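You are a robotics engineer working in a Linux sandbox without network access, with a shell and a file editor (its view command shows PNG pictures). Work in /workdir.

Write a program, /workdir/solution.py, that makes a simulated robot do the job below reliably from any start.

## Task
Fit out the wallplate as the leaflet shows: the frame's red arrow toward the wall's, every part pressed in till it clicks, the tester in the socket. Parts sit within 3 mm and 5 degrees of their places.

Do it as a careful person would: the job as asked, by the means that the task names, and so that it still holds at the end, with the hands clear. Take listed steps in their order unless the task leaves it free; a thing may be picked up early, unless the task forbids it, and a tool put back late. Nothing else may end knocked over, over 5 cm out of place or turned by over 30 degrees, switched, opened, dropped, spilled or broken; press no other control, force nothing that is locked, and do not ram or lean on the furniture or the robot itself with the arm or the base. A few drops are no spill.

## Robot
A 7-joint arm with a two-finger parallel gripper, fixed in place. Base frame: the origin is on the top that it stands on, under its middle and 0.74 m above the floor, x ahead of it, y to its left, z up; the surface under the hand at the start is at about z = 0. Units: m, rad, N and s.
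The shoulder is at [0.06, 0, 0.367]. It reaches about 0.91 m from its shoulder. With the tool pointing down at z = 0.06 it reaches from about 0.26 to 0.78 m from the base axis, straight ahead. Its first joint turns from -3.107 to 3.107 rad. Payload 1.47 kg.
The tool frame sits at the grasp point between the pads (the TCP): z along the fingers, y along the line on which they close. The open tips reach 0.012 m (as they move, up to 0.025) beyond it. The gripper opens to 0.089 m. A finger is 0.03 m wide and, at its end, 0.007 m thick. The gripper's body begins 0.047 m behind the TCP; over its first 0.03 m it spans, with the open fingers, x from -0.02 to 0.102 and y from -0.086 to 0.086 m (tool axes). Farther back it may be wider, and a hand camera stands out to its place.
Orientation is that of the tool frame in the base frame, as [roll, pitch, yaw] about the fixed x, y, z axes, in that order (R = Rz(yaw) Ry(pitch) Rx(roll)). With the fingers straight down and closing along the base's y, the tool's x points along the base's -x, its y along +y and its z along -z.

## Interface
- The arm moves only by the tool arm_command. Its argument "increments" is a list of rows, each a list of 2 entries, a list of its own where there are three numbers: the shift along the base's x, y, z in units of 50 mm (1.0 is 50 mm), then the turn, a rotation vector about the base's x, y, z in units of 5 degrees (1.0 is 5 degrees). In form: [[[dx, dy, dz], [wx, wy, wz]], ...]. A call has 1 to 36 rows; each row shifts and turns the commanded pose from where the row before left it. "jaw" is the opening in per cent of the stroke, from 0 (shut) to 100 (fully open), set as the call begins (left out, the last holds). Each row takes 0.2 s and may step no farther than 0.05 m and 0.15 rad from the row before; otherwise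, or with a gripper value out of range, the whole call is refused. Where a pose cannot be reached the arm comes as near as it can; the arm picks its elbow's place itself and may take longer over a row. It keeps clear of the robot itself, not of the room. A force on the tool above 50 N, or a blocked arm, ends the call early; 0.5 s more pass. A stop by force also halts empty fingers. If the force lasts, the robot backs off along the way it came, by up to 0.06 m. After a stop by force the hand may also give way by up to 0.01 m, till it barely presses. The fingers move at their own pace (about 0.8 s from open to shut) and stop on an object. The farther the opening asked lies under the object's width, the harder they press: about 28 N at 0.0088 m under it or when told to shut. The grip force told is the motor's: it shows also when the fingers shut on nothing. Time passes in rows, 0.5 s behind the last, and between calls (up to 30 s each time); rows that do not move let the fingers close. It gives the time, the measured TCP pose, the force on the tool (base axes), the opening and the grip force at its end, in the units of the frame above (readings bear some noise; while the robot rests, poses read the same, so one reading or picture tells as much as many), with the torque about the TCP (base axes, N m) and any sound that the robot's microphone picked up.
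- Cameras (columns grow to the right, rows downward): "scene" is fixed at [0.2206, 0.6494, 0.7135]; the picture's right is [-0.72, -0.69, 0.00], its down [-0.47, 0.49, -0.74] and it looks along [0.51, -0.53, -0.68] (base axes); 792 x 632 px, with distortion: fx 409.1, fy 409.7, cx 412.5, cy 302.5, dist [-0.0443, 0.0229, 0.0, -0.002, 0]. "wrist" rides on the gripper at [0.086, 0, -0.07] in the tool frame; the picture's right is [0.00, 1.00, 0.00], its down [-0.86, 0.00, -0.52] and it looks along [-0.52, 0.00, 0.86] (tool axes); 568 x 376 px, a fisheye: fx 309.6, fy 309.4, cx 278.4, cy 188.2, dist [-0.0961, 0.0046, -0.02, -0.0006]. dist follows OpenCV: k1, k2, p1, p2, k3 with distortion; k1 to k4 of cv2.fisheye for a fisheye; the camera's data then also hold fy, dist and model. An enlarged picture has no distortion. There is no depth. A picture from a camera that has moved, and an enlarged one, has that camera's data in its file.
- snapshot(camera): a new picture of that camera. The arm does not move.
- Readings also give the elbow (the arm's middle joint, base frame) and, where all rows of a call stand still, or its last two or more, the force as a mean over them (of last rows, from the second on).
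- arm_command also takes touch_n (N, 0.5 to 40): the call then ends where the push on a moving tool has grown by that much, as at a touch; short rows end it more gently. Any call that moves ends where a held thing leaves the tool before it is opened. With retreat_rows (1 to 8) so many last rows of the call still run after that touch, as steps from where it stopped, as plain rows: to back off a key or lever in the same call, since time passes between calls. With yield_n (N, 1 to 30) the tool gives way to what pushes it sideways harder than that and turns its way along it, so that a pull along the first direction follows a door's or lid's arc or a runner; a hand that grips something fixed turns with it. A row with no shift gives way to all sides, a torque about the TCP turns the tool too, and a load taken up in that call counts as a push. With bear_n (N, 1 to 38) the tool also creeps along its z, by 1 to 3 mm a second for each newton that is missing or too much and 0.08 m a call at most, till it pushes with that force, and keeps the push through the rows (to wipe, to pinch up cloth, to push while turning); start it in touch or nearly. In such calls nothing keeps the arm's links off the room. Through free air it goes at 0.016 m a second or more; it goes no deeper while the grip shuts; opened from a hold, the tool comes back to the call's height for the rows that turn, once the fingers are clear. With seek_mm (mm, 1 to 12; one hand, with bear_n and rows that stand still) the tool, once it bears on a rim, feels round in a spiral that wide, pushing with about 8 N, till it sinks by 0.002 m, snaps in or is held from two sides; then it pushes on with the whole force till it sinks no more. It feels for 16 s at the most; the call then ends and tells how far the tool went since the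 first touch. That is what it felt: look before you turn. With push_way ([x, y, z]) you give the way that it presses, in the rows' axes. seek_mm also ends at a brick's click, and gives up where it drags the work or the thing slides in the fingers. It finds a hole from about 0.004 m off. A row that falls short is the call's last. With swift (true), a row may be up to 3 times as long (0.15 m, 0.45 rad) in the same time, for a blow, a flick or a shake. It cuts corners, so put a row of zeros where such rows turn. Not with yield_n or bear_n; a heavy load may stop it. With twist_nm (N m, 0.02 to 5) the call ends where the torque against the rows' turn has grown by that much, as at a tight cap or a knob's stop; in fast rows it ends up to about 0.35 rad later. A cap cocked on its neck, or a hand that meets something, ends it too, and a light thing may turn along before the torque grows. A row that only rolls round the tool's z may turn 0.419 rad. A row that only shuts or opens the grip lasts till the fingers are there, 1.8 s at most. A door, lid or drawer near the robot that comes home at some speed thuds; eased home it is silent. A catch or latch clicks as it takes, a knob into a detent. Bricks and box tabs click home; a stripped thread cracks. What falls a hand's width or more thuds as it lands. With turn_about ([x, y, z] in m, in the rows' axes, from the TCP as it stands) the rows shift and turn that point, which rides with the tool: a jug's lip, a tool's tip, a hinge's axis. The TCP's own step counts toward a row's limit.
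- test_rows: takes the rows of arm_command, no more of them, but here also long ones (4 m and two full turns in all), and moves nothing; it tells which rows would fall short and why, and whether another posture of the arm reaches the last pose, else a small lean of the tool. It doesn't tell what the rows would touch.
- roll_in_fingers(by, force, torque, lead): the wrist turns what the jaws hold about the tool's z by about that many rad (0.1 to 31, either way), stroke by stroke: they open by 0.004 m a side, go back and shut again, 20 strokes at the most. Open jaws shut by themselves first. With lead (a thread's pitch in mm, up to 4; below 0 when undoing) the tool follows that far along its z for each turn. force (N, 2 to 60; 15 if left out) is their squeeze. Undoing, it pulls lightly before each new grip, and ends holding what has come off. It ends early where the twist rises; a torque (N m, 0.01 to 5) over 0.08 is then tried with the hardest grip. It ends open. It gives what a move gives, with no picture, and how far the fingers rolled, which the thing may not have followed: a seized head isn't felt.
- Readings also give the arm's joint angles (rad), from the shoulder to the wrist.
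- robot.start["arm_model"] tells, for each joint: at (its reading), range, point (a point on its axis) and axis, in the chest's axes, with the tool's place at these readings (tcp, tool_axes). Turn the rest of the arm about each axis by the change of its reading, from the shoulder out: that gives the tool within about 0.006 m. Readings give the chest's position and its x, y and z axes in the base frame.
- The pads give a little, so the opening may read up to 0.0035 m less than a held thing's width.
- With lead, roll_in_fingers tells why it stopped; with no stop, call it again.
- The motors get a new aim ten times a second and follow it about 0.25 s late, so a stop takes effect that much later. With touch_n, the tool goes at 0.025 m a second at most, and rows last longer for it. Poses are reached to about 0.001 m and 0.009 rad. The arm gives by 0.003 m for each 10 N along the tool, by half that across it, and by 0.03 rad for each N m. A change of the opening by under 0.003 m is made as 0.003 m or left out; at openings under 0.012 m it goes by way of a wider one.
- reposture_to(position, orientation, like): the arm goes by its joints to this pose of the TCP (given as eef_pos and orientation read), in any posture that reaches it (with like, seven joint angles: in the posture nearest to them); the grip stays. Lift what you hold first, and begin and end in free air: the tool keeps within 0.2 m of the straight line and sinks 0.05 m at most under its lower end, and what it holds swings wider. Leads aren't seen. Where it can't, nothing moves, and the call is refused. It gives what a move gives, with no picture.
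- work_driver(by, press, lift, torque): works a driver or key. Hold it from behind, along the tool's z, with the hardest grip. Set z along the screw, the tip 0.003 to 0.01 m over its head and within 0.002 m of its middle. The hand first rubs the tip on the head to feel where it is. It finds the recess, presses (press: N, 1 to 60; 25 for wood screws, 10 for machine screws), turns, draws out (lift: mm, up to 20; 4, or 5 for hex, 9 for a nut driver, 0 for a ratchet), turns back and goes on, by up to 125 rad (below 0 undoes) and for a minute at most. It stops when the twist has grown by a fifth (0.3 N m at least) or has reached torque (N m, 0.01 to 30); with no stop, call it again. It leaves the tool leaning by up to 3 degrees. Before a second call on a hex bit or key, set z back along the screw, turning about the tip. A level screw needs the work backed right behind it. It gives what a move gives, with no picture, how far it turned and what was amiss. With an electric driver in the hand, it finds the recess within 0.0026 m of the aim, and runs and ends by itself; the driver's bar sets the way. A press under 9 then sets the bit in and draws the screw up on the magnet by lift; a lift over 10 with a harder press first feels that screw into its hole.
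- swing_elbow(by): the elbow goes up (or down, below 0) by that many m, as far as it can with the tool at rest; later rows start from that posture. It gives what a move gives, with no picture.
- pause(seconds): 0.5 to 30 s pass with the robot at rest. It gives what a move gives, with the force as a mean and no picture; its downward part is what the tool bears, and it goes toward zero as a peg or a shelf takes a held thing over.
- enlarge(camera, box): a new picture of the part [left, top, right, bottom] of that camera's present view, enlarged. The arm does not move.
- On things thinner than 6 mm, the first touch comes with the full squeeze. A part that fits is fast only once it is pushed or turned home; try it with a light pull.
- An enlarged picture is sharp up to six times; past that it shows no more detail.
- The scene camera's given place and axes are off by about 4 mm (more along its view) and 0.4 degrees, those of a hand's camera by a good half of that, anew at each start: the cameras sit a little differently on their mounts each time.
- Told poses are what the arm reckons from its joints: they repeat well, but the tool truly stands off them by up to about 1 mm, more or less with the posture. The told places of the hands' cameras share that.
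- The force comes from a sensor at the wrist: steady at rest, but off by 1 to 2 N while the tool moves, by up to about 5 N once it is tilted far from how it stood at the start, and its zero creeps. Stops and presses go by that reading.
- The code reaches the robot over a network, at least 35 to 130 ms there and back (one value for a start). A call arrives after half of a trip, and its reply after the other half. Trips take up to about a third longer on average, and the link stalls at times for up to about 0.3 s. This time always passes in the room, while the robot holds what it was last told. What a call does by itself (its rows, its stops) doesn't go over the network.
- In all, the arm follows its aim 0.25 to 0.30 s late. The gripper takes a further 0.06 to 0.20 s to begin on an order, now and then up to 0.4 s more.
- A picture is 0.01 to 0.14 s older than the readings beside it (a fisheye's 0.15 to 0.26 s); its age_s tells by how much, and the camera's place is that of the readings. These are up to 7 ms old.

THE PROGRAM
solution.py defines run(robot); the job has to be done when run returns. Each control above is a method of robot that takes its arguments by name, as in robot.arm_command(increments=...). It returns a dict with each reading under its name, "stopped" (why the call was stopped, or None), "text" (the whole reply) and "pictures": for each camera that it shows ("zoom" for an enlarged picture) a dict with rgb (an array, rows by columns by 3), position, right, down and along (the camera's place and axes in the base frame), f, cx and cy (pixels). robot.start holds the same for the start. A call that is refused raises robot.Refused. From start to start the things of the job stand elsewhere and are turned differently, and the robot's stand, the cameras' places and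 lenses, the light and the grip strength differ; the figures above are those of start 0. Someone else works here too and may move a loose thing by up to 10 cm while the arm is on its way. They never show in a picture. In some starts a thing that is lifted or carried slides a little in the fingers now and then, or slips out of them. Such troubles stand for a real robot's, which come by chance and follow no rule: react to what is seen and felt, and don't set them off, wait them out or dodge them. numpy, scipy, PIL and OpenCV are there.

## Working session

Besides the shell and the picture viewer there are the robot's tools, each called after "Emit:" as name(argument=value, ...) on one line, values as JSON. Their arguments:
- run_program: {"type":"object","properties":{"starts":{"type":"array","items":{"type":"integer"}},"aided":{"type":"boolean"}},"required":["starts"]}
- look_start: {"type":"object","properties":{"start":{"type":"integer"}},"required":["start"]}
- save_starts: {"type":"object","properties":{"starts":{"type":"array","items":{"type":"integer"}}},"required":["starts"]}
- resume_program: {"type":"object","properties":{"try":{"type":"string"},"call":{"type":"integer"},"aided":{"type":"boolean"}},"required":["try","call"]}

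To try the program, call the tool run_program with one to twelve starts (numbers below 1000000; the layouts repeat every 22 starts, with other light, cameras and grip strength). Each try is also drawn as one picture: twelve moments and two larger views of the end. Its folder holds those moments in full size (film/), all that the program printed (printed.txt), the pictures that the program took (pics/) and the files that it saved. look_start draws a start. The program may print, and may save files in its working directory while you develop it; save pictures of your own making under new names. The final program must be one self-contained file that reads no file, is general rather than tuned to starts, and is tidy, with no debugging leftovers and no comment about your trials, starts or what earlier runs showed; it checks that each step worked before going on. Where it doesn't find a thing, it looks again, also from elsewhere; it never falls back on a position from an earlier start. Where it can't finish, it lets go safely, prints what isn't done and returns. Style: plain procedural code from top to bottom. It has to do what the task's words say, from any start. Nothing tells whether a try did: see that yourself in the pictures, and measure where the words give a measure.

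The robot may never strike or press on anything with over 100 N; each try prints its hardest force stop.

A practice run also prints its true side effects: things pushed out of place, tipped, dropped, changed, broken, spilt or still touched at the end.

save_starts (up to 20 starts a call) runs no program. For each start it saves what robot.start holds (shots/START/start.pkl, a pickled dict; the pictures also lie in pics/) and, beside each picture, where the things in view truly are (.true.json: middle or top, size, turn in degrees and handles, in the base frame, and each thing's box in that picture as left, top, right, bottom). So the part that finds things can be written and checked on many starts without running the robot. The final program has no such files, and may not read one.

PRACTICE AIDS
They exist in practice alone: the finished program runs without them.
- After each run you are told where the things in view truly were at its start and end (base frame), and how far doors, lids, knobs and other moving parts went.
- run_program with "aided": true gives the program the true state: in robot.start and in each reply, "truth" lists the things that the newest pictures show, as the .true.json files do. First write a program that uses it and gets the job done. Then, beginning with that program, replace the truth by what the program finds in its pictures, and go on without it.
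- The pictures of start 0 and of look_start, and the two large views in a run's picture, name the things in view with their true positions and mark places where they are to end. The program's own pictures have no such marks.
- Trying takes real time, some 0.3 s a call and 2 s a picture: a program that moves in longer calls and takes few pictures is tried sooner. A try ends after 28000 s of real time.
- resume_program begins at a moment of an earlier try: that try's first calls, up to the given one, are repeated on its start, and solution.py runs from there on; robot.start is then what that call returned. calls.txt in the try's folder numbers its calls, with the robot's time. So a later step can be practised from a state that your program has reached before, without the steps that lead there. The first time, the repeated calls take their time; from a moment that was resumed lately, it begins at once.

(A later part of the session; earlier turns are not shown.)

```bash
cd /workdir && cat s3_room.py s4_arm.py
```

```text
# ---------------------------------------------------------------- the map of the room

CELL = 2.5
GRID = np.stack(np.meshgrid(np.arange(-300, 950, CELL), np.arange(-900, 900, CELL), [0], indexing="ij"), -1)[:, :, 0]
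GRID = GRID.astype(np.float32)
RADIUS = np.hypot(GRID[..., 0] - 60, GRID[..., 1])
STAND = np.where(RADIUS < 70, 430, 100 * ((abs(GRID[..., 0]) < 142) & (abs(GRID[..., 1] - 45) < 177))
                 + 700 * (np.hypot(GRID[..., 0] + 95, GRID[..., 1] - 170) < 40)).astype(np.float32)
LOOSE_HEIGHT, LEAFLET_HEIGHT = 100, 280

room = SimpleNamespace(wall=None, fitted=[], clutter=None, table=None, paints=None, heights=None, layers={})


def known_things():
    return [(SHAPES["wall"], room.wall)] + room.fitted


def grown(cells, margin):
    """Spreads each cell's value over an octagon of about that radius."""
    straight = round(0.4 * margin / CELL)
    cells = cv2.dilate(cells.astype(np.float32), np.ones((2 * straight + 1,) * 2))
    return cv2.dilate(cells, cv2.getStructuringElement(cv2.MORPH_CROSS, (3, 3)),
                      iterations=round(margin / CELL) - straight)


def under(cells, points):
    """The map's values under points."""
    index = np.clip(((points[..., :2] - GRID[0, 0, :2]) / CELL + 0.5).astype(int), 0, np.array(cells.shape[:2]) - 1)
    return cells[index[..., 0], index[..., 1]]


def footprint(body, T):
    """A body's height over each cell."""
    heights = np.zeros(RADIUS.shape, np.float32)
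    eye = middle_of(body, T) + 5000 * UP
    near = np.linalg.norm(GRID[..., :2] - eye[:2], axis=-1) < body.radius + CELL
    rays = unit(GRID[near] + T[2, 3] * UP - eye)
    heights[near] = np.maximum(eye[2] + cast(body, T, eye, rays)[0] * rays[:, 2], 0)
    return heights


def redraw():
    """Puts the clutter, the robot's stand, the wall and the fitted parts into one height map."""
    things = [footprint(*thing) for thing in known_things()] if room.wall is not None else []
    room.heights, room.layers = np.max([room.clutter, STAND] + things, axis=0), {}


def layer(margin):
    """The height map with everything that stands on the top made larger by a margin."""
    if margin not in room.layers:
        room.layers[margin] = grown(room.heights + margin * (room.heights > 0), margin)
    return room.layers[margin]


def on_wall_axes():
    """Each cell's x and y in the wall's frame."""
    return np.moveaxis(moved(inverse(room.wall), GRID)[..., :2], -1, 0)


def assume_clutter():
    """Takes the top as covered all over, with leaflets that lean back anywhere beyond the wall."""
    beyond = on_wall_axes()[1] - 165 if room.wall is not None else RADIUS - 250
    room.clutter = np.clip(2.2 * beyond, LOOSE_HEIGHT, LEAFLET_HEIGHT).astype(np.float32)
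    redraw()


def shown(pic, image, points):
    """An image's values where points show in a picture, and which points show there beside the hand."""
    at, inside = pixels(pic, points)
    index = np.where(inside[..., None], at + 0.5, 0).astype(int)
    return image[index[..., 1], index[..., 0]], inside & (pic.blind[index[..., 1], index[..., 0]] == 0)


def prepare(pic):
    """Notes a picture's paints, and where the top and the hand show in it."""
    pic.fits = paint_fits(blurred(pic, 1.2))
    pic.bare = cv2.erode(np.uint8(pic.fits[..., PAINT["top"]] > 0.95), np.ones((3, 3))) > 0
    pic.blind = np.zeros(pic.bare.shape, np.uint8)
    for part in pic.hand.solids[:-2]:
        outline = pixels(pic, moved(pic.told @ inverse(CAMERA), part.corners))[0]
        cv2.fillConvexPoly(pic.blind, cv2.convexHull(outline.astype(np.int32)), 1)
    pic.blind = cv2.dilate(pic.blind, np.ones((15, 15)))


def bare_at(pics, points):
    """Whether some picture shows the bare top at or behind each point."""
    return np.any([np.logical_and(*shown(pic, pic.bare, points)) for pic in pics], axis=0)


def map_room(pics):
    """Carves the height map from pictures taken all round, and notes the paints that show over each cell."""
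    for pic in pics:
        prepare(pic)
    bare = bare_at(pics, GRID)
    wide = cv2.morphologyEx(np.uint8(bare), cv2.MORPH_OPEN, np.ones((15, 15)))
    hull = cv2.fillConvexPoly(np.zeros_like(wide), cv2.convexHull(cv2.findNonZero(wide)), 1)
    room.table = cv2.erode(hull, np.ones((7, 7))) > 0
    x, y = on_wall_axes()
    assume_clutter()
    room.clutter[bare | (~room.table & (y < 150)) | ((abs(x) < 104) & (abs(y) < 89))] = 0
    for height in (4, 8, 12, 16, 21, 26, 32, 40, 50, 65, 80, 100, 130, 160, 200):
        doubt = room.table & (room.clutter > height)
        room.clutter[doubt] = np.where(bare_at(pics, GRID[doubt] + height * UP), height, room.clutter[doubt])
    room.clutter = cv2.medianBlur(room.clutter, 3)
    room.clutter[room.clutter < 6] = 0
    redraw()
    room.paints = paints_from_above(pics)


def paints_from_above(pics):
    """How well each paint fits what lies over each cell, by the pictures that look down on it most steeply."""
    covered = room.table & (grown(room.clutter, 10) > 0) & (STAND == 0)
    points = GRID[covered] + 12 * UP
    bare = np.eye(len(PAINTS), dtype=np.float32)[PAINT["top"]]
    fits, weights = 1e-6 * bare, 1e-6
    for pic in pics:
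        values, seen = shown(pic, pic.fits, points)
        rays = unit(points - eye_of(pic))
        seen &= cast_all(known_things(), eye_of(pic), rays)[0] > np.linalg.norm(points - eye_of(pic), axis=1)
        weight = (seen * rays[:, 2] ** 16)[:, None]
        fits, weights = fits + weight * values, weights + weight
    paints = np.tile(bare, (*RADIUS.shape, 1))
    paints[covered] = fits / weights
    return paints


def likely_places(kind, ways, count):
    """The places on the map that look most like a part with the bare top round it and are near the wall."""
    body = SHAPES[kind]
    span = round((body.radius + 12) / CELL)
    x, y = np.mgrid[-span:span + 1, -span:span + 1] * CELL
    rays = unit(np.c_[x.ravel(), y.ravel(), np.full(x.size, -5000)])
    paints = np.ascontiguousarray(np.moveaxis(room.paints, -1, 0))
    best = np.zeros(RADIUS.shape, np.float32)
    for T in guesses_at(kind, (0, 0, 0), ways):
        drawn = cast(body, T, 5000 * UP, rays)[1].reshape(x.shape)
        masks = {p: drawn == p for p in np.unique(drawn[drawn >= 0]) if (drawn == p).sum() > 0.1 * (drawn >= 0).sum()}
        masks[PAINT["top"]] = grown(drawn >= 0, 10) > grown(drawn >= 0, 2.5)
        shares = [cv2.filter2D(paints[p], -1, np.float32(mask / mask.sum())) for p, mask in masks.items()]
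        best = np.maximum(best, np.prod(shares, axis=0) * shares[-1] ** 2)
    best *= ((grown(room.clutter, 10) > 0) & (RADIUS < 920)) / (1 + (np.hypot(*on_wall_axes()) / 500) ** 6)
    cells = np.argwhere((best >= grown(best, body.radius)) & (best > 0.01))
    return [GRID[tuple(cell)].astype(float) for cell in sorted(cells, key=lambda cell: -best[tuple(cell)])[:count]]


# ---------------------------------------------------------------- the arm

STROKE = 88.8
STILL = [[0, 0, 0], [0, 0, 0]]
DICE = np.random.default_rng(0)

# Whim is how much chance enters the choice of views and grasps, so that one that failed is not taken for ever.
arm = SimpleNamespace(robot=None, model=None, lens=None, tool=None, joints=None, gap=None, held=None,
                      snaps=0, pops=0, whim=0)


def read_model(start):
    """Takes in the arm's joints and the hand camera's lens."""
    model, chest = start["arm_model"], np.array(start["chest position"])
    points, axes = 1000 * (model["point"] + chest), unit(model["axis"])
    twists = np.zeros((7, 4, 4))
    twists[:, :3, :3], twists[:, :3, 3] = np.cross(np.eye(3), axes[:, None]), np.cross(points, axes)
    tool = facing(model["tool_axes"][2], model["tool_axes"][1], 1000 * (model["tcp"] + chest))
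    arm.model = SimpleNamespace(at=np.array(model["at"]), limits=np.array(model["range"]).T, points=points,
                                axes=axes, twists=twists, tool=tool)
    arm.lens = picture(start["pictures"]["wrist"], STROKE)


def links(joints):
    """The tool's pose, and a point on each joint's axis with its direction, for an array of postures."""
    model = arm.model
    angles = (joints - model.at)[..., None, None]
    frames = np.eye(4) + np.sin(angles) * model.twists + (1 - np.cos(angles)) * (model.twists @ model.twists)
    for j in range(1, 7):
        frames[:, j] = frames[:, j - 1] @ frames[:, j]
    points, axes = (np.einsum("njab,jb->nja", frames[..., :3, :3], v) for v in (model.points, model.axes))
    return frames[:, 6] @ model.tool, points + frames[..., :3, 3], axes


def solve(tools, joints, rounds):
    """Postures near the given ones that reach tool poses, and whether each does."""
    for _ in range(rounds):
        at, points, axes = links(joints)
        spin = np.cross(at[:, :3, :3], tools[:, :3, :3], axis=1).sum(2) / 2
        sine = np.linalg.norm(spin, axis=1) + 1e-9
        angle = np.arctan2(sine, ((at[:, :3, :3] * tools[:, :3, :3]).sum((1, 2)) - 1) / 2)
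        miss = np.c_[(tools - at)[:, :3, 3] / 300, spin * (angle / sine)[:, None]]
        slopes = np.concatenate([np.cross(axes, at[:, None, :3, 3] - points) / 300, axes], 2)
        step = (slopes @ np.linalg.solve(slopes.swapaxes(1, 2) @ slopes + 2e-3 * np.eye(6), miss[..., None]))[..., 0]
        step /= np.maximum(1, abs(step).max(1, keepdims=True) / 0.4)
        joints = np.clip(joints + step, arm.model.limits[0] + 0.15, arm.model.limits[1] - 0.15)
    return joints, np.linalg.norm(miss, axis=1) < 0.003


@lru_cache(maxsize=None)
def hand_points(gap):
    """Points on the fingers with their links, and points on the gripper's body and camera."""
    hand = hand_shape(gap)
    points = np.vstack([hand.corners, hand.marks, CAMERA_BODY.corners, CAMERA_BODY.marks])
    points = points[np.unique(np.round(points / 5), axis=0, return_index=True)[1]].astype(np.float32)
    return points[points[:, 2] > -35], points[points[:, 2] <= -35]


def above_map(points, margin):
    """Whether all the points of each set lie over the height map, by a margin."""
    return (points[..., 2] > under(layer(margin), points)).all(-1)


def hand_clear(tools, gap, margin):
    """Whether the hand keeps a margin from everything at each pose; its body keeps a wider one."""
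    fingers, body = (moved(tools.astype(np.float32), points) for points in hand_points(round(gap)))
    return above_map(fingers, margin) & above_map(body, margin + 5) & (body[..., 2].min(-1) > 10)


def distance_to(points, start, end):
    """The least distance of each set of points from a stretch of line."""
    run, offsets = (end - start)[:, None], points - start[:, None]
    share = np.clip((offsets * run).sum(-1) / (run * run).sum(-1), 0, 1)
    return np.linalg.norm(offsets - share[..., None] * run, axis=-1).min(-1)


def arm_clear(joints):
    """Whether forearm and wrist keep off the room, and the hand off the arm, in each posture."""
    tools, points, axes = links(joints)
    shoulder, elbow, wrist = points[:, 1], points[:, 3], points[:, 5]
    forearm = wrist - 300 * axes[:, 4]
    cuff = moved(tools, np.array([(0, 0, -200.0), (0, 0, -250)]))
    bones = np.concatenate([np.linspace(wrist, forearm, 7, axis=1), elbow[:, None], cuff], 1)
    hand = moved(tools, np.vstack([CAMERA_BODY.corners[::2], hand_shape(60).corners[::7]]))
    return (above_map(bones, 60) & (bones[..., 2].min(1) > 70)
            & (distance_to(hand, wrist, forearm) > 55) & (distance_to(hand, shoulder, elbow) > 90))


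def postures(runs, starts, sloth=0.15):
    """For each run of tool poses, the best posture at its first from which the arm can follow it, and a cost.

    Sloth is the cost of each radian from the run's start posture. The cost is infinite where there is no posture.
    """
    seeds = np.array([(0, 0.2, 0, 1.6, roll, 1.2, twist) for roll in (0, -1.4, 1.4) for twist in (0, -2, 2)])
    joints = np.tile(seeds, (len(runs), 1))
    runs, starts = (np.repeat(values, len(seeds), axis=0) for values in (runs, starts))
    joints[:, 0] = np.arctan2(runs[:, 0, 1, 3], runs[:, 0, 0, 3] - 60)
    joints, good = solve(runs[:, 0], joints, 35)
    costs = sloth * abs(joints - starts).max(1) + abs(joints) @ [0, 0, 0.3, 0, 0.15, 0, 0.05]
    costs += np.where(good, arm.whim * DICE.uniform(-1, 1, len(costs) // len(seeds)).repeat(len(seeds)), np.inf)
    index = np.flatnonzero(good)
    for k in range(runs.shape[1]):
        later, good = solve(runs[index, k], joints[index], 10)
        swing = abs(later - joints[index]).max(1, initial=0)
        costs[index] += np.where(good & arm_clear(later) & (swing < 0.9), swing ** 2, np.inf)
        costs[index] += 2 * np.maximum(0, 0.35 - abs(later[:, 5]))
    best = costs.reshape(-1, len(seeds)).argmin(1) + np.arange(0, len(costs), len(seeds))
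    return joints[best], costs[best]


def through(stops, step):
    """Postures a step apart at most that lead through the given ones, without the first."""
    return np.vstack([np.linspace(a, b, int(abs(b - a).max() / step) + 2)[1:] for a, b in zip(stops, stops[1:])])


def straightened(first, last):
    """Postures that lead from one to another with the fingers near a straight line."""
    joints = np.vstack([first, through([first, last], 0.6)])
    tools = links(joints)[0]
    tools[:, :3, 3] = np.linspace(tools[0, :3, 3], tools[-1, :3, 3], len(tools))
    return list(solve(tools, joints, 15)[0])


def way_clear(joints, margin):
    """Whether the arm, and what it holds, keep a margin along these postures. It may begin in a cramped one."""
    tools = links(joints)[0]
    points = np.vstack(hand_points(round(arm.gap)))
    if arm.held:
        points = np.vstack([points, moved(arm.held.pose, SHAPES[arm.held.kind].marks[::3])])
    points, easy = moved(tools, points), arm_clear(joints)
    return above_map(points, margin).all() and points[..., 2].min() > margin and easy[easy.argmax():].all()


def find_way(goal):
    """Postures that lead from the present one to a goal, as low as leaves room; None if there is no way."""
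    ends = np.array([arm.joints, goal])
    lifts = (0, 50, 120, 220, 330)
    lifted = [solve(shift(z=lift) @ links(ends)[0], ends, 20)[0] for lift in lifts]
    pairs = sorted(itertools.product(range(len(lifts)), repeat=2), key=lambda pair: sum(pair) + max(pair))
    for margin, (a, b) in itertools.product((30, 15, 5), pairs):
        first, last = lifted[a][0], lifted[b][1]
        for stops in [straightened(first, last), [first, last]] if arm.held else [[first, last]]:
            if way_clear(through(stops, 0.04), margin) and way_clear(through([last, goal], 0.04), 2.5):
                return [arm.joints] * (a > 0) + stops + [goal] * (b > 0)
    return None


def note(reading):
    """Takes in the arm's readings, and raises if what it held has gone."""
    arm.tool = pose(Rotation.from_euler("xyz", reading["orientation"]).as_matrix(), 1000 * np.array(reading["eef_pos"]))
    arm.joints, arm.gap = np.array(reading["joint angles"]), 1000 * reading["grip_width"]
    heard = str(reading.get("heard"))
    arm.snaps, arm.pops = arm.snaps + heard.count("snap"), arm.pops + heard.count("pop")
    if arm.held and arm.gap < max(arm.held.width - 12, 1.5):
        kind, arm.held = arm.held.kind, None
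        raise RuntimeError(f"the {kind} part slipped out of the fingers")
    return reading


def follow(tools, **options):
    """Moves the tool through poses, a row for each."""
    rows = [[((b - a)[:3, 3] / 50).tolist(), (turned(b @ inverse(a)) / 5).tolist()]
            for a, b in zip([arm.tool, *tools], tools)]
    return note(arm.robot.arm_command(increments=rows, **options))


def slide(tool, step=20, **options):
    """Moves the tool straight to a pose, in rows of at most a step."""
    run, spin = (tool - arm.tool)[:3, 3], turned(tool @ inverse(arm.tool))
    count = min(36, 1 + int(max(np.linalg.norm(run) / step, np.linalg.norm(spin) / 5)))
    return follow([pose((turn(*spin * share) @ arm.tool)[:3, :3], arm.tool[:3, 3] + run * share)
                   for share in np.arange(1, count + 1) / count], **options)


def stand_still(rows, **options):
    return note(arm.robot.arm_command(increments=[STILL] * rows, **options))


def open_to(gap):
    stand_still(5, jaw=min(100, 100 * gap / STROKE))


def distance_from(tool):
    """How far the tool is from a pose, counting a degree as a millimetre."""
    return np.linalg.norm([*(tool - arm.tool)[:3, 3], *turned(tool @ inverse(arm.tool))])


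def travel(tool, goal):
    """Takes the arm to a tool pose in a posture, round whatever is in the way."""
    stops = find_way(goal)
    if stops is None:
        raise RuntimeError("there is no clear way for the arm")
    steps = through(stops, 0.8)
    for joints, target in zip(steps, [*links(steps)[0][:-1], tool]):
        angles = Rotation.from_matrix(target[:3, :3]).as_euler("xyz")
        try:
            reading = note(arm.robot.reposture_to(position=(target[:3, 3] / 1000).tolist(), orientation=angles.tolist(),
                                                  like=joints.tolist()))
        except arm.robot.Refused:
            reading = follow([*links(through([arm.joints, joints], 0.04))[0], target])
        if reading["stopped"] and distance_from(target) > 15:
            raise RuntimeError("the arm was stopped on its way")
    if distance_from(tool) > 8:
        raise RuntimeError("the arm fell short of its aim")


def snapshot():
    note(arm.robot.pause(seconds=0.5))
    return picture(arm.robot.snapshot(camera="wrist")["pictures"]["wrist"], arm.gap)


def close_up(centre, half):
    """An enlarged picture of the space round a point."""
    note(arm.robot.pause(seconds=0.5))
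    arm.lens.told = arm.tool @ CAMERA
    size = np.array(arm.lens.rgb.shape[1::-1])
    span = half * arm.lens.focus[0] / np.linalg.norm(centre - eye_of(arm.lens))
    at = np.clip(pixels(arm.lens, centre[None])[0][0], 0, size)
    box = [int(v) for corner in (at - span, at + span) for v in np.clip(corner, 0, size)]
    return picture(arm.robot.enlarge(camera="wrist", box=box)["pictures"]["zoom"], arm.gap)
```

```bash
cd /workdir && cat s5_plan.py
```

```text
# ---------------------------------------------------------------- choosing grasps and moves

LEANS = (0, 15, -15, 30, -30, 45, -45, 55, -55)
BACK_OFF, LIFT = 70, 60
ROOMY = 5
X, Y, Z = np.eye(3)


def pinch(point, axis, width, depth, cost=0.0, play=16, fitting=0, leans=LEANS, rough=False):
    """A place to grip a part. The tips go a depth past the point, with some play between the open jaws.

    Fitting is the most that the tool may lean from the part's axis when this grip puts it in its seat.
    A rough grip may turn the part as it closes, and serves only to get it out of an awkward place.
    """
    return SimpleNamespace(point=np.array(point, float), axis=np.array(axis), width=width, depth=depth, cost=cost,
                           play=play, fitting=fitting, leans=leans, rough=rough)


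def rough_pinches(kind, T):
    """Grips across a small part at pose T, from all round."""
    body, found = SHAPES[kind], []
    for angle in range(0, 180, 15) if body.radius < 50 else []:
        axis = turn(z=heading(T[:3, 0]) + angle)[:3, 0] @ T[:3, :3]
        spans = (body.corners - body.middle) @ axis
        point = body.middle + axis * (spans.max() + spans.min()) / 2
        for aside in (0, 9, -9) if kind == "tester" and angle == 0 else (0,):
            found += [pinch(point + aside * Z, axis, np.ptp(spans), depth, rough=True,
                            cost=2 + (depth < 0) + 8 * (1 - abs(axis).max())) for depth in (5, -1)]
    return found


def module_pinches(kind):
    front = SHAPES[kind].corners[:, 2].max()
    return [*(pinch((0, y, 6), X, 42, 3, fitting=2, leans=(0,)) for y in both(5)), pinch((0, 0, 0.75), X, 46.9, 5),
            pinch((0, 0, (front - 22) / 2), Z, front + 22, 6, cost=1), pinch((0, 0, 4), Y, 23.6, 5, cost=1)]


PINCHES = {
    "frame": [pinch((x, 0, -4), Y, 27.6, 5, play=9, fitting=31, leans=LEANS[:7]) for x in both(25)]
    + [pinch((x, y, -2.5), Y, 21, 6, cost=2, play=9, leans=LEANS[:7]) for x in both(25) for y in both(45.5)]
    + [pinch((0, y, 4), X, 8.2, 8.4, cost=1.5, leans=LEANS[5:]) for y in (-24.4, 0, 24.4)],
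    "cover": [pinch((0, 0, -3), X, 6.2, 5.5, fitting=2), pinch((0, 0, -3), X, 6.2, 0.5, cost=3)]
    + [pinch((x, y, -3), Y, 24.9, 4, cost=2) for x in both(25) for y in both(49.5)],
    "tester": [pinch((0, 0, 32), X, 38, 8, fitting=47), pinch((0, 0, 32), Y, 22, 8, cost=0.3, fitting=47),
               pinch((0, 0, -20), X, 23, 3, cost=1.5)],
    "knob": [pinch((0, 0, 9), turn(z=angle)[:3, 0], 20, 5, fitting=16) for angle in range(0, 180, 30)]
    + [pinch((0, 0, 7.5), X, 20, 1, cost=0.3, leans=LEANS[3:])],
    **{kind: module_pinches(kind) for kind in MODULES},
}


def raised(T, height):
    return shift(z=height) @ T


def backed(T, distance):
    return T @ shift(z=-distance)


def lean_of(tool):
    return np.degrees(np.arccos(np.clip(-tool[2, 2], -1, 1)))


def fingers_fit(kind, grip, width):
    """Whether the hand keeps out of a part that it grips at a width."""
    hand = hand_shape(round(width + 2))
    depths = moved(inverse(grip), SHAPES[kind].marks) @ hand.faces[:, :3].T + hand.faces[:, 3]
    return np.maximum.reduceat(depths, hand.starts[:-1], axis=1).min() > -0.3


def grasps(kind, T, pinches):
    """The grasps by these pinches of a part at pose T, with the fingers kept off what it lies on."""
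    floor = moved(T, SHAPES[kind].corners)[:, 2].min()
    found = []
    for place in pinches:
        axis = T[:3, :3] @ place.axis
        if abs(axis[2]) > 0.55 or (place.leans == (0,) and T[2, 2] < 0.99):
            continue
        down = unit(axis * axis[2] - UP)
        side = np.cross(axis, down)
        for lean, cant, sign in itertools.product(np.radians(place.leans), (0, 9, -9)[:1 + 2 * place.rough], both(1)):
            along, across = np.cos(lean) * down + np.sin(lean) * side, np.cos(lean) * side - np.sin(lean) * down
            tips = moved(T, place.point[None])[0] + place.depth * along + 10 * np.sin(lean) * across
            tips[2] = max(tips[2], floor + 2.5 + 14.5 * abs(np.sin(lean)) + 0.6 * abs(cant))
            tool = backed(facing(along, sign * axis, tips) @ turn(x=cant), tip_reach(place.width))
            found.append(SimpleNamespace(pinch=place, tool=tool, grip=inverse(T) @ tool,
                                         cost=place.cost + abs(cant) / 15 + 8 * axis[2] ** 2))
    return [grasp for grasp in found if grasp.pinch.rough or fingers_fit(kind, grasp.grip, grasp.pinch.width)]


def room_for(tool, place):
    """The opening with which the hand can come to a pose and leave it, and a cost for a tight fit; or None."""
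    tools = np.array([backed(tool, distance) for distance in (0, 15, 40, BACK_OFF)])
    for play, margin, cost in ((16, 10, 0), (16, 5, 0.3), (10, 2.5, 1), (7, 0, 3)):
        gap = place.width + min(play, place.play)
        if hand_clear(tools, gap, margin).all():
            return gap, cost + (lean_of(tool) / 50) ** 2
    return None


def within_reach(moves, sloth):
    """Of moves along a run of tool poses, the cheapest that the arm can make, each with its first posture."""
    moves = sorted(moves, key=lambda move: move.cost)
    for first in range(0, len(moves), 80):
        batch = moves[first:first + 80]
        runs, starts = np.array([move.run for move in batch]), [move.start for move in batch]
        for move, joints, strain in zip(batch, *postures(runs, starts, sloth)):
            move.joints, move.cost = joints, move.cost + strain
        if possible := [move for move in batch if np.isfinite(move.cost)]:
            return sorted(possible, key=lambda move: move.cost)
    return []


def reachable_grasps(kind, T, pinches):
    """The grasps for which there is room and a posture, each with its opening, cheapest first."""
    roomy = []
    for grasp in grasps(kind, T, pinches):
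        if space := room_for(grasp.tool, grasp.pinch):
            grasp.gap, grasp.cost, grasp.start = space[0], grasp.cost + space[1], arm.joints
            grasp.run = backed(grasp.tool, BACK_OFF), grasp.tool, raised(grasp.tool, LIFT)
            roomy.append(grasp)
    return within_reach(roomy, 0.1)


def fitting_move(options, seat):
    """The best way to put a part into its seat with one of these grasps, or None.

    The fingers are wider than a module, so they may stand out only toward the slot that is still empty.
    """
    moves = []
    for grasp, angle in itertools.product(options, seat.turns):
        if turn(z=angle)[1, :3] @ grasp.pinch.point < -1:
            continue
        goal = room.wall @ seat.pose @ turn(z=angle)
        tool = goal @ grasp.grip
        run = raised(tool, seat.entry + 25), tool, backed(tool, BACK_OFF)
        if lean_of(tool) < grasp.pinch.fitting and hand_clear(np.array(run[::2]), grasp.gap, 5).all():
            moves.append(SimpleNamespace(grasp=grasp, goal=goal, run=run, start=grasp.joints, fits=True,
                                         cost=grasp.cost + (lean_of(tool) / 35) ** 2))
    return next(iter(within_reach(moves, 0.3)), None)


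def free_spots(kind, near):
    """A few roomy places on the top, within easy reach and well in from its edges."""
    space, inland = (cv2.distanceTransform(np.uint8(cells), cv2.DIST_L2, 5) * CELL
                     for cells in (room.table & (room.heights == 0), room.table))
    space -= SHAPES[kind].radius
    costs = (np.maximum(0, 70 - space) / 25 + np.maximum(0, abs(RADIUS - 490) - 80) / 40
             + np.maximum(0, 200 - inland) / 80 + np.linalg.norm(GRID[..., :2] - near[:2], axis=-1) / 400
             + np.where(space < 10, np.inf, 0))
    spots = []
    while len(spots) < 4 and np.isfinite(costs.min()):
        spots.append((GRID.reshape(-1, 3)[costs.argmin()].astype(float), costs.min()))
        costs[np.linalg.norm(GRID - spots[-1][0], axis=-1) < 70] = np.inf
    return spots


def resting_moves(kind, options, rest, near):
    """The ways to set a part down at a free spot, lying in a given way, with one of these grasps.

    Where the fingers would reach the top first, the part is let go from a few millimetres up.
    """
    moves = []
    for grasp, lying in itertools.product(options, (rest, rest @ HALF_TURN)[:1 + (abs(rest[2, 2]) < 0.99)]):
        tool = lying @ grasp.grip
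        fall = max(0, 1 - moved(tool, hand_shape(round(grasp.pinch.width)).corners)[:, 2].min())
        if lean_of(tool) < 60 and abs(tool[2, 1]) < 0.6 and fall < 9:
            moves.append((grasp.cost + fall / 3 + 8 * tool[2, 1] ** 2, grasp, raised(lying, fall)))
    moves, roomy = sorted(moves, key=lambda move: move[0])[:6], []
    spots = free_spots(kind, near)
    for (spot, cost), (price, grasp, lying), angle in itertools.product(spots, moves, range(0, 360, 30)):
        goal = shift(*spot) @ turn(z=angle) @ lying
        tool = goal @ grasp.grip
        if space := room_for(tool, grasp.pinch):
            roomy.append(SimpleNamespace(grasp=grasp, goal=goal, gap=space[0], start=grasp.joints, fits=False,
                                         run=(raised(tool, LIFT), tool, backed(tool, BACK_OFF)),
                                         cost=price + cost + space[1]))
    return within_reach(roomy, 0.3)


def way_of_lying(kind, T):
    return np.argmax([abs(rest[2, :2]) @ abs(T[2, :2]) + rest[2, 2] * T[2, 2] for rest in rests(kind)])


def forward_move(kind, T, options, seat):
    """A move into the seat, or else to a handier way of lying; None if these grasps allow neither."""
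    if move := fitting_move(options, seat):
        return move
    for rest in rests(kind)[:way_of_lying(kind, T)]:
        if moves := resting_moves(kind, options, rest, T[:3, 3]):
            return moves[0]
    return None


def next_move(kind, T, seat, aside=False):
    """A roomy move forward, or else one that sets the part aside at a place from which there is such a move."""
    options = reachable_grasps(kind, T, PINCHES[kind])
    forward = None if aside else forward_move(kind, T, options, seat)
    if forward and forward.cost < ROOMY:
        return forward
    if not options or options[0].cost > 3.5:
        options = sorted(options + reachable_grasps(kind, T, rough_pinches(kind, T)), key=lambda grasp: grasp.cost)
    tried = []
    for move in resting_moves(kind, options, rests(kind)[way_of_lying(kind, T)], T[:3, 3]):
        if forward and move.cost > forward.cost - 1.5:
            break
        if len(tried) < 24 and not any(np.allclose(move.goal, goal) for goal in tried):
            tried.append(move.goal)
            later = forward_move(kind, move.goal, reachable_grasps(kind, move.goal, PINCHES[kind]), seat)
            if later and later.cost < ROOMY:
                return move
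    return forward or next(iter(resting_moves(kind, options, grounded(SHAPES[kind], T), T[:3, 3])), None)
```

```bash
cd /workdir && cat s6_job.py
```

```text
# ---------------------------------------------------------------- finding things

SURE, LIKELY = 0.45, 0.25
BOX_FLOOR = 4


def go_to_best(tools, costs, margin=15):
    """Travels to the cheapest of these tool poses that can be reached, and tells whether there was one."""
    clear = hand_clear(tools, arm.gap, margin)
    if not clear.any():
        return False
    tools = tools[clear]
    joints, strains = postures(tools[:, None], [arm.joints] * len(tools))
    costs = np.array(costs)[clear] + strains
    for best in np.argsort(costs)[:3]:
        if np.isfinite(costs[best]) and find_way(joints[best]):
            travel(tools[best], joints[best])
            return True
    return False


def overlook(azimuth, radius, height):
    """A wide picture from high up: straight down, or back toward the robot when close to it. None if out of reach."""
    eye = moved(shift(x=60) @ turn(z=azimuth), np.array([(radius, 0, height)]))[0]
    if room.wall is not None:
        eye -= room.wall[:3, 1] * max(0, (eye - room.wall[:3, 3]) @ room.wall[:3, 1] - 170)
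    tools = [shift(*eye) @ turn(z=azimuth + aside) @ turn(y=-31 * (radius > 400)) @ turn(x=180) @ shift(*-CAMERA[:3, 3])
             for aside in (0, 20, -20)]
    if not go_to_best(np.array(tools), (0, 1, 1)):
        return None
    return snapshot()


def look_at(centre, half, earlier=(), slant=15, side=UP):
    """An enlarged picture round a point, at about a slant from a side and unlike the earlier ones; or None."""
    outward = shift(*centre) @ turn(z=heading(centre - 60 * X))
    tools = np.array([outward @ turn(x=aside, y=-lean) @ turn(z=roll) @ turn(x=180) @ shift(-25, 0, -90 - 0.6 * half)
                      for lean in (-20, 0, 20, 40, 55) for aside in (-25, 0, 25) for roll in range(0, 360, 45)])
    cameras = tools @ CAMERA
    costs = ((np.degrees(np.arccos(unit(cameras[:, :3, 3] - centre) @ unit(side))) - slant) / 15) ** 2
    for pic in earlier:
        costs += 5 * np.exp(-(np.linalg.norm(turned(inverse(pic.told) @ cameras), axis=1) / 60) ** 2)
    return close_up(centre, half) if go_to_best(tools, costs) else None


def views_round(centre, half):
    """Enlarged pictures of the space round a point, from all round."""
    pics = []
    for _ in range(4):
        pics.append(look_at(centre, half, pics, slant=20))
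        if pics[-1] is None:
            raise RuntimeError("there is no place to look from")
    return pics


def wall_in(pic):
    """The wall's rough pose in a wide picture, by its yellow box, and how well it fits."""
    prepare(pic)
    fits, seen = shown(pic, pic.fits, GRID + 35 * UP)
    yellow = cv2.GaussianBlur(fits[..., PAINT["yellow"]] * seen, (0, 0), 30 / CELL)
    places = sorted(GRID[(yellow >= grown(yellow, 80)) & (yellow > 0.2)], key=lambda place: -under(yellow, place))
    found = [item for place in places[:4]
             for item in match(pic, SHAPES["wall"], guesses_at("wall", place, rests("wall")), 40, 5, [])]
    gain, T = max(found, key=lambda item: item[0], default=(0, None))
    return T, gain / (200 * 170)


def find_wall():
    """Finds the wall, and fits its pose and the camera's mount to close views from all round."""
    ahead = heading(arm.tool[:3, 3] - 60 * X)
    for aside in (0, 40, -40, 80, -80):
        pic = overlook(ahead + aside, 480, 500)
        if pic is None:
            continue
        balance_white(pic)
        T, fit = wall_in(pic)
        if fit > 0.15:
            break
    else:
        raise RuntimeError("the wall is nowhere to be seen")
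    first = [close_up(T[:3, 3], 160)]
    room.wall = right_way_round(first, "wall", recognise(first, "wall", [T], 15, [])[0], [])[0]
    assume_clutter()
    pics = views_round(room.wall[:3, 3], 130)
    T, outline = refine(first + pics, SHAPES["wall"], room.wall, [], (5, 5, 0.03, 0.05, 0.05, 5), (5, 3, 2, 1.2, 0.8),
                        calibrate=True)
    room.wall = right_way_round(first + pics, "wall", T, [])[0]
    log("wall", room.wall[:3, 3].round(1), turned(room.wall).round(2), round(fit, 2), round(outline, 2), eyes.fix[:3, 3].round(1), turned(eyes.fix).round(2))  # DEV
    if outline < 0.2:
        raise RuntimeError("the wall could not be measured")


def survey():
    """Maps the top round the wall."""
    ahead = heading(room.wall[:3, 3] - 60 * X)
    open_to(STROKE)
    pics = [overlook(ahead + aside, radius, 420) for aside, radius in
            ((-45, 370), (0, 370), (45, 370), (40, 480), (22, 620), (0, 550), (-25, 550), (-40, 480))]
    log("  survey", [pic is not None for pic in pics].count(True))  # DEV
    map_room([pic for pic in pics if pic is not None])


def forget(kind, T, pic):
    """Clears a part off the map, with whatever the picture shows to be bare top round it."""
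    near = np.linalg.norm(GRID[..., :2] - middle_of(SHAPES[kind], T)[:2], axis=-1) < SHAPES[kind].radius + 35
    prepare(pic)
    hidden = np.zeros_like(near)
    hidden[near] = cast(SHAPES[kind], T, eye_of(pic), unit(GRID[near] - eye_of(pic)))[1] >= 0
    gone = grown(hidden | (footprint(SHAPES[kind], T) > 0), 5) > 0
    gone[near] |= bare_at([pic], GRID[near])
    room.clutter[gone] = 0
    room.paints[gone] = np.eye(len(PAINTS))[PAINT["top"]]
    redraw()


def checked(pics, kind, T, quality):
    """A recognised pose and how sure it is: not at all if another module fits there better."""
    rivals = MODULES if kind in MODULES else [kind]
    best = max(rivals, key=lambda rival: sum(judge(pic, SHAPES[rival], T, known_things())[0] for pic in pics))
    log("  identify", kind, best, round(quality, 2), T[:3, 3].round(1), turned(T).round(0))  # DEV
    return T, quality * (best == kind)


def identify(pics, kind, guesses, scope):
    return checked(pics, kind, *recognise(pics, kind, guesses, scope, known_things()))


def keyed(kind, T, pics):
    """Turns a part's pose the right way round, where that matters, with more pictures till it is plain."""
    if kind not in ("frame", "tester", "knob") and (kind != "red" or T[2, 2] < 0.9):
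        return T
    ends = T[:3, 2] * (1, 1, 0)
    for side in (UP - ends, UP + ends, UP - ends, None):
        T, margin = right_way_round(pics, kind, T, known_things())
        log("  margin", round(margin))  # DEV
        if margin > 22 or side is None:
            return T
        if pic := look_at(T[:3, 3], SHAPES[kind].radius + 30, pics, 10, side):
            pics = pics + [pic]
            T = refine(pics, SHAPES[kind], T, known_things(), (2, 2, 0.1, 0.2, 0.2, 2), (2, 1, 0.6))[0]


def examine(kind, place):
    """Looks for a part that rests at a place on the top, from elsewhere too if in doubt. Gives its pose, or None."""
    pics = []
    while len(pics) < 3 and (pic := look_at(place + 12 * UP, SHAPES[kind].radius + 30, pics)):
        T, quality = identify([pic], kind, guesses_at(kind, place, rests(kind)), 20)
        if quality > SURE:
            forget(kind, T, pic)
            return keyed(kind, T, [pic])
        if quality < LIKELY:
            break
        pics.append(pic)
    return None


def search_round(kind, centre, scope):
    """Looks from all round for a part that may have fallen anyhow near a point. Gives its pose, or None."""
    pics = views_round(centre, SHAPES[kind].radius + scope)
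    for place in strange_places(pics, SHAPES[kind], centre, scope, known_things()):
        T, quality = checked(pics, kind, *recognise_loose(pics, kind, place, known_things()))
        if quality > SURE:
            forget(kind, T, pics[0])
            return keyed(kind, T, pics)
    return None


def find(kind):
    """Goes through the likely places on the map till it finds a part."""
    places = likely_places(kind, rests(kind), 8)
    for place in places:
        if (T := examine(kind, place)) is not None:
            return T
    for place in places[:3]:
        if (T := search_round(kind, place + 20 * UP, 35)) is not None:
            return T
    raise RuntimeError(f"the {kind} part was not found")


def find_in_box():
    """The kind and pose of a part that lies in the wall's box, or None."""
    pics = views_round(room.wall[:3, 3], 70)
    found = [(*identify(pics, kind, guesses_at(kind, (*place[:2], BOX_FLOOR), [way]), 15), kind)
             for kind in (*MODULES, "tester", "knob")
             for place in strange_places(pics, SHAPES[kind], room.wall[:3, 3] - 20 * UP, 48, known_things())[:1]
             for way in rests(kind)]
    T, quality, kind = max(found, key=lambda item: item[1], default=(None, 0, None))
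    return (kind, T) if quality > LIKELY else None


# ---------------------------------------------------------------- handling

DOWN = [0, 0, -1]


def last_look(kind, T):
    """A part's pose as it shows from where the hand is: by its edges alone, which glare spares, or else by its paints."""
    body = SHAPES[kind]
    pics = [close_up(middle_of(body, T), body.radius + 20)]
    seen, quality = refine(pics, body, T, known_things(), (3, 3, 0.03, 0.1, 0.1, 3), (3, 2, 1.5, 1, 0.6))
    log("  last", round(quality, 2), (seen - T)[:3, 3].round(1))  # DEV
    if quality < 0.6:
        seen, quality = max((seen, quality - 0.2), identify(pics, kind, [T], 10), key=lambda item: item[1])
    if quality < LIKELY:
        raise RuntimeError(f"the {kind} part is no longer where it was")
    return pose(T[:3, :3], seen[:3, 3]) if kind == "knob" and abs(T[2, 2]) > 0.99 else seen


def seen_in_hand(held):
    """The held part's pose in the tool frame as a new picture shows it, and the share of its outline that agrees."""
    body, T = SHAPES[held.kind], arm.tool @ held.seen
    pic = close_up(middle_of(body, T), body.radius + 15)
    T, outline = refine([pic], body, T, known_things(), (3, 0.5, 1.5, 0.5, 5, 1), (4, 2.5, 1.5, 1, 0.6),
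                        arm.tool[:3, :3])
    return inverse(arm.tool) @ T, outline


def release(gap):
    """Opens the fingers and draws them back, slowly at first."""
    arm.held = None
    open_to(gap)
    clear = backed(arm.tool, BACK_OFF)
    follow([backed(arm.tool, distance) for distance in (1, 2, 4, 6, 9, 14)])
    slide(clear)


def pick(kind, T, grasp):
    """Takes a part after a last look at it, notes how it sits between the fingers, and lifts it."""
    width = grasp.pinch.width
    open_to(grasp.gap)
    travel(backed(grasp.tool, BACK_OFF), grasp.joints)
    T = last_look(kind, T)
    tool = T @ grasp.grip
    slide(tool, step=5, touch_n=4)
    if distance_from(tool) > 3:
        release(grasp.gap)
        raise RuntimeError(f"the fingers met something on their way to the {kind} part")
    stand_still(6, jaw=0)
    if not (15 if grasp.pinch.rough else max(width - 4, 1.5)) < arm.gap < width + 2:
        release(grasp.gap)
        raise RuntimeError(f"the fingers did not close on the {kind} part as they should")
    place = inverse(arm.tool) @ T
    place[1, 3] = inverse(grasp.grip)[1, 3]
    held = SimpleNamespace(kind=kind, width=arm.gap, grasp=grasp, lay=T, pose=place, seen=place)
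    held.seen, held.outline = seen_in_hand(held)
    log("  picked", round(arm.gap, 1), "of", round(width, 1), (arm.tool - tool)[:3, 3].round(1), "bias", (held.seen - held.pose)[:3, 3].round(1), turned(held.seen @ inverse(held.pose)).round(1), round(held.outline, 2))  # DEV
    arm.held = held
    slide(raised(arm.tool, LIFT))


def check_hold():
    """Follows a small shift of the part between the fingers. Tells whether it still sits well enough."""
    held = arm.held
    seen, outline = seen_in_hand(held)
    now = seen @ inverse(held.seen) @ held.pose
    drift = np.linalg.norm((inverse(now) - held.grasp.grip)[:3, 3])
    log("  hold", round(outline, 2), (now - held.pose)[:3, 3].round(1), turned(now @ inverse(held.pose)).round(1))  # DEV
    if outline < 0.5 * held.outline or drift > 5 or np.linalg.norm(turned(now @ held.grasp.grip)) > 8:
        return False
    held.pose, held.seen = now, seen
    return True


def set_down(move):
    """Lowers the held part at the move's goal till it touches, and lets go."""
    travel(move.run[0], move.joints)
    if not move.grasp.pinch.rough:
        check_hold()
    tool = move.goal @ inverse(arm.held.pose)
    slide(raised(tool, 40))
    slide(raised(tool, -8), step=2, touch_n=2)
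    log("  set", (arm.tool - tool)[:3, 3].round(1))  # DEV
    release(move.gap)


def push_home(forces):
    """Pushes down harder and harder till there is a click, and eases off. Tells whether there was one."""
    snaps = arm.snaps
    for force in forces:
        if arm.snaps == snaps:
            stand_still(10, bear_n=force, push_way=DOWN)
            log("  push", force, (inverse(room.wall) @ arm.tool)[:3, 3].round(1), arm.snaps - snaps)  # DEV
    stand_still(8, bear_n=2, push_way=DOWN)
    return arm.snaps > snaps


def insert(move, seat):
    """Feels the held part into its seat, pushes it as far as is good for it, and lets go."""
    travel(move.run[0], move.joints)
    for _ in range(2):
        if not check_hold():
            raise RuntimeError(f"the {seat.kind} part has slid in the fingers")
        tool = move.goal @ inverse(arm.held.pose)
        off = lambda: (inverse(room.wall)[:3, :3] @ (arm.tool - tool)[:3, 3]).round(1)  # DEV
        slide(raised(tool, seat.entry + 8))
        hook("hover", seat)  # DEV
        slide(raised(tool, seat.short), step=2, touch_n=3)
        log("  touch", off())  # DEV
        for _ in range(2):
            if arm.tool[2, 3] - tool[2, 3] > seat.rim:
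                stand_still(5, bear_n=5, seek_mm=3, push_way=DOWN)
                log("  seek", off())  # DEV
        if arm.tool[2, 3] - tool[2, 3] < seat.rim and np.hypot(*(arm.tool - tool)[:2, 3]) < 5:
            if seat.forces:
                push_home(seat.forces)
                log("  eased", off())  # DEV
            return release(arm.held.width + seat.play)
        slide(raised(arm.tool, seat.entry + 15))
    raise RuntimeError(f"the {seat.kind} part would not go into its seat")


def touch_down(point, lines, gap):
    """Sets the fingertips on a point, closing along one of some lines. Gives how far above it they touch, or None."""
    open_to(gap)
    tools = np.array([backed(facing(-Z, line, point), tip_reach(gap) + 35) for line in lines])
    if not go_to_best(tools, np.zeros(len(tools)), margin=2.5):
        return None
    level = arm.tool[2, 3] - 35
    slide(raised(arm.tool, -37), step=2, touch_n=3)
    log("  down", round(arm.tool[2, 3] - level, 1))  # DEV
    return arm.tool[2, 3] - level


def press(seat):
    """Presses a part that lies in its seat home with the fingertips. If it sticks, they rub it round a little."""
    place, line, gap = seat.press
    height = touch_down((room.wall @ seat.pose @ shift(*place))[:3, 3],
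                        [sign * room.wall[:3, :3] @ line for sign in both(1)], gap)
    if height is not None and height < seat.rim and not push_home([20]):
        spiral = [shift(*turn(z=60 * k)[:3, 0] * min(1 + k / 6, 3, 24 - k)) @ arm.tool for k in range(25)]
        follow(spiral, bear_n=4, push_way=DOWN)
        push_home([20, 30, 38])
    release(gap)


def drag(kind, T, goal):
    """Draws a part along under the shut fingertips till its middle is over a goal."""
    corners = moved(T, SHAPES[kind].corners)
    top = corners[corners[:, 2] > corners[:, 2].max() - 1.5].mean(0)
    if touch_down(top, [turn(z=angle)[:3, 0] for angle in range(0, 360, 45)], 0) is not None:
        slide(shift(*(goal - middle_of(SHAPES[kind], T))[:2]) @ arm.tool, step=1.5, bear_n=4, push_way=DOWN)
    release(0)


def free_hand():
    """Lifts the hand, and puts what it holds down at a free spot, lying as it did."""
    slide(raised(arm.tool, np.clip(200 - arm.tool[2, 3], 0, LIFT)))
    if held := arm.held:
        moves = resting_moves(held.kind, [held.grasp], grounded(SHAPES[held.kind], held.lay), arm.tool[:3, 3])
        if not moves:
            raise RuntimeError(f"there is no place to put the {held.kind} part down")
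        set_down(moves[0])


def finish():
    """Ends with the hand empty and clear. As a last resort, what it holds is lowered and let go on the spot."""
    try:
        free_hand()
    except (RuntimeError, arm.robot.Refused):
        if arm.held:
            arm.held = None
            slide(raised(arm.tool, -arm.tool[2, 3]), touch_n=2)
            release(arm.gap + 10)


# ---------------------------------------------------------------- the job

def seat_for(kind, place, entry, rim, press, turns=(0, 180), short=-1, forces=(20, 30), play=9):
    """Where a part ends on the wall, the turns that it may have there, and how it goes in.

    Heights are over that place: the part may first touch at entry, is in its seat below rim, and is lowered
    to short. It is pushed with the forces and let go with some play between the fingers. Press is the place
    for the fingertips on it, the line on which they close, and their opening.
    """
    return SimpleNamespace(kind=kind, pose=shift(*place), entry=entry, rim=rim, press=press, turns=turns, short=short,
                           forces=forces, play=play)


def slot_for(kind, column, row):
    return seat_for(kind, (25 * column, 24.4 * row, 2.5), 31, 6, ((0, 5, 8.5), X, 26),
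                    turns=(0,) if kind == "red" else (0, 180), play=9 if column < 0 else 3.5)


STEPS = [
    seat_for("frame", (0, 0, 2.5), 10, 5, ((0, 0, 0), Y, 80), turns=(0,)),
    slot_for("black", -1, -1), slot_for("yellow", -1, 0), slot_for("white", -1, 1),
    slot_for("red", 1, -1), slot_for("white", 1, 0), slot_for("blue", 1, 1),
    seat_for("cover", (0, 0, 11), 20, 14, ((0, 0, 0), Y, 85), short=10.5, forces=()),
    seat_for("tester", (25, -24.4, 3), 28, 17.2, ((0, 0, 45), X, 12), turns=(0,), forces=(8,)),
    seat_for("knob", (25, 24.4, 12), 10, 5, ((0, 0, 15), Y, 0), turns=range(0, 360, 45)),
]


def in_seat(seat, T):
    """Whether a part at pose T lies in its seat, though perhaps not yet home."""
    off = inverse(room.wall @ seat.pose) @ T
    angles = [np.linalg.norm(turned(off @ turn(z=angle))) for angle in seat.turns]
    upright = off[2, 2] > 0.98 if seat.kind == "knob" else min(angles) < 10
    return upright and np.hypot(*off[:2, 3]) < 3 and off[2, 3] < seat.rim


def bring(seat, T):
    """Takes a part from pose T into its seat, with as many regrips as it needs."""
    kind = seat.kind
    for _ in range(6):
        move = next_move(kind, T, seat)
        if move is None:
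            raise RuntimeError(f"there is no way to take the {kind} part")
        log("  move", move.fits, round(move.cost, 1), "lean", round(lean_of(move.grasp.tool)), round(lean_of(move.run[1])), "gap", round(move.grasp.gap, 1), move.goal[:3, 3].round())  # DEV
        pick(kind, T, move.grasp)
        if move.fits:
            return insert(move, seat)
        set_down(move)
        T = examine(kind, move.goal[:3, 3] * (1, 1, 0))
        if T is None:
            raise RuntimeError(f"the {kind} part is not where it was set down")
    raise RuntimeError(f"the {kind} part could not be turned to fit")


def clear_box():
    """Takes out whatever lies in the wall's box, first drawing it to the middle if it lies too near a side."""
    for _ in range(5):
        if not (found := find_in_box()):
            return
        kind, T = found
        move = next_move(kind, T, next(seat for seat in STEPS if seat.kind == kind), aside=True)
        log("  box", kind, move and round(move.cost, 1), (inverse(room.wall) @ T @ shift(*SHAPES[kind].middle))[:3, 3].round(1))  # DEV
        if move is None or move.cost > 6:
            drag(kind, T, room.wall[:3, 3])
        else:
            pick(kind, T, move.grasp)
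            set_down(move)
            survey()
    raise RuntimeError("the wall's box could not be cleared")


def all_home():
    """Whether the clicks that were heard, less those undone, account for one part more than is fitted."""
    return arm.snaps - arm.pops > len(room.fitted)


def fit(seat):
    """Fits a part, starting afresh after each trouble. An earlier part that springs out is pressed home again."""
    snaps, pops = arm.snaps, arm.pops
    for attempt in range(10):
        arm.whim = np.clip(attempt - 1, 0, 3) / 2
        try:
            T = None
            if attempt:
                free_hand()
                survey()
                T = search_round(seat.kind, room.wall[:3, 3] + 20 * UP, 110)
            if T is not None and in_seat(seat, T):
                press(seat)
            if T is None and seat is STEPS[0]:
                clear_box()
            if arm.snaps == snaps:
                bring(seat, find(seat.kind) if T is None else T)
            for other in STEPS[len(room.fitted)::-1]:
                if not all_home() and (other is seat or arm.pops > pops):
                    press(other)
        except (RuntimeError, arm.robot.Refused) as trouble:
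            print(f"Trouble with the {seat.kind} part: {trouble}.")
        if all_home():
            room.fitted.append((SHAPES[seat.kind], room.wall @ seat.pose))
            return redraw()
    raise RuntimeError(f"the {seat.kind} part did not click home")


def run(robot):
    arm.robot = robot
    read_model(robot.start)
    note(robot.start)
    assume_clutter()
    try:
        slide(raised(arm.tool, max(0, 340 - arm.tool[2, 3])))
        find_wall()
        survey()
        for seat in STEPS:
            checkpoint(seat)  # DEV
            fit(seat)
        print("The wallplate is fitted out.")
    except (RuntimeError, robot.Refused) as trouble:
        print(f"Stopped: {trouble}. Not fitted:", ", ".join(seat.kind for seat in STEPS[len(room.fitted):]))
    finish()
```

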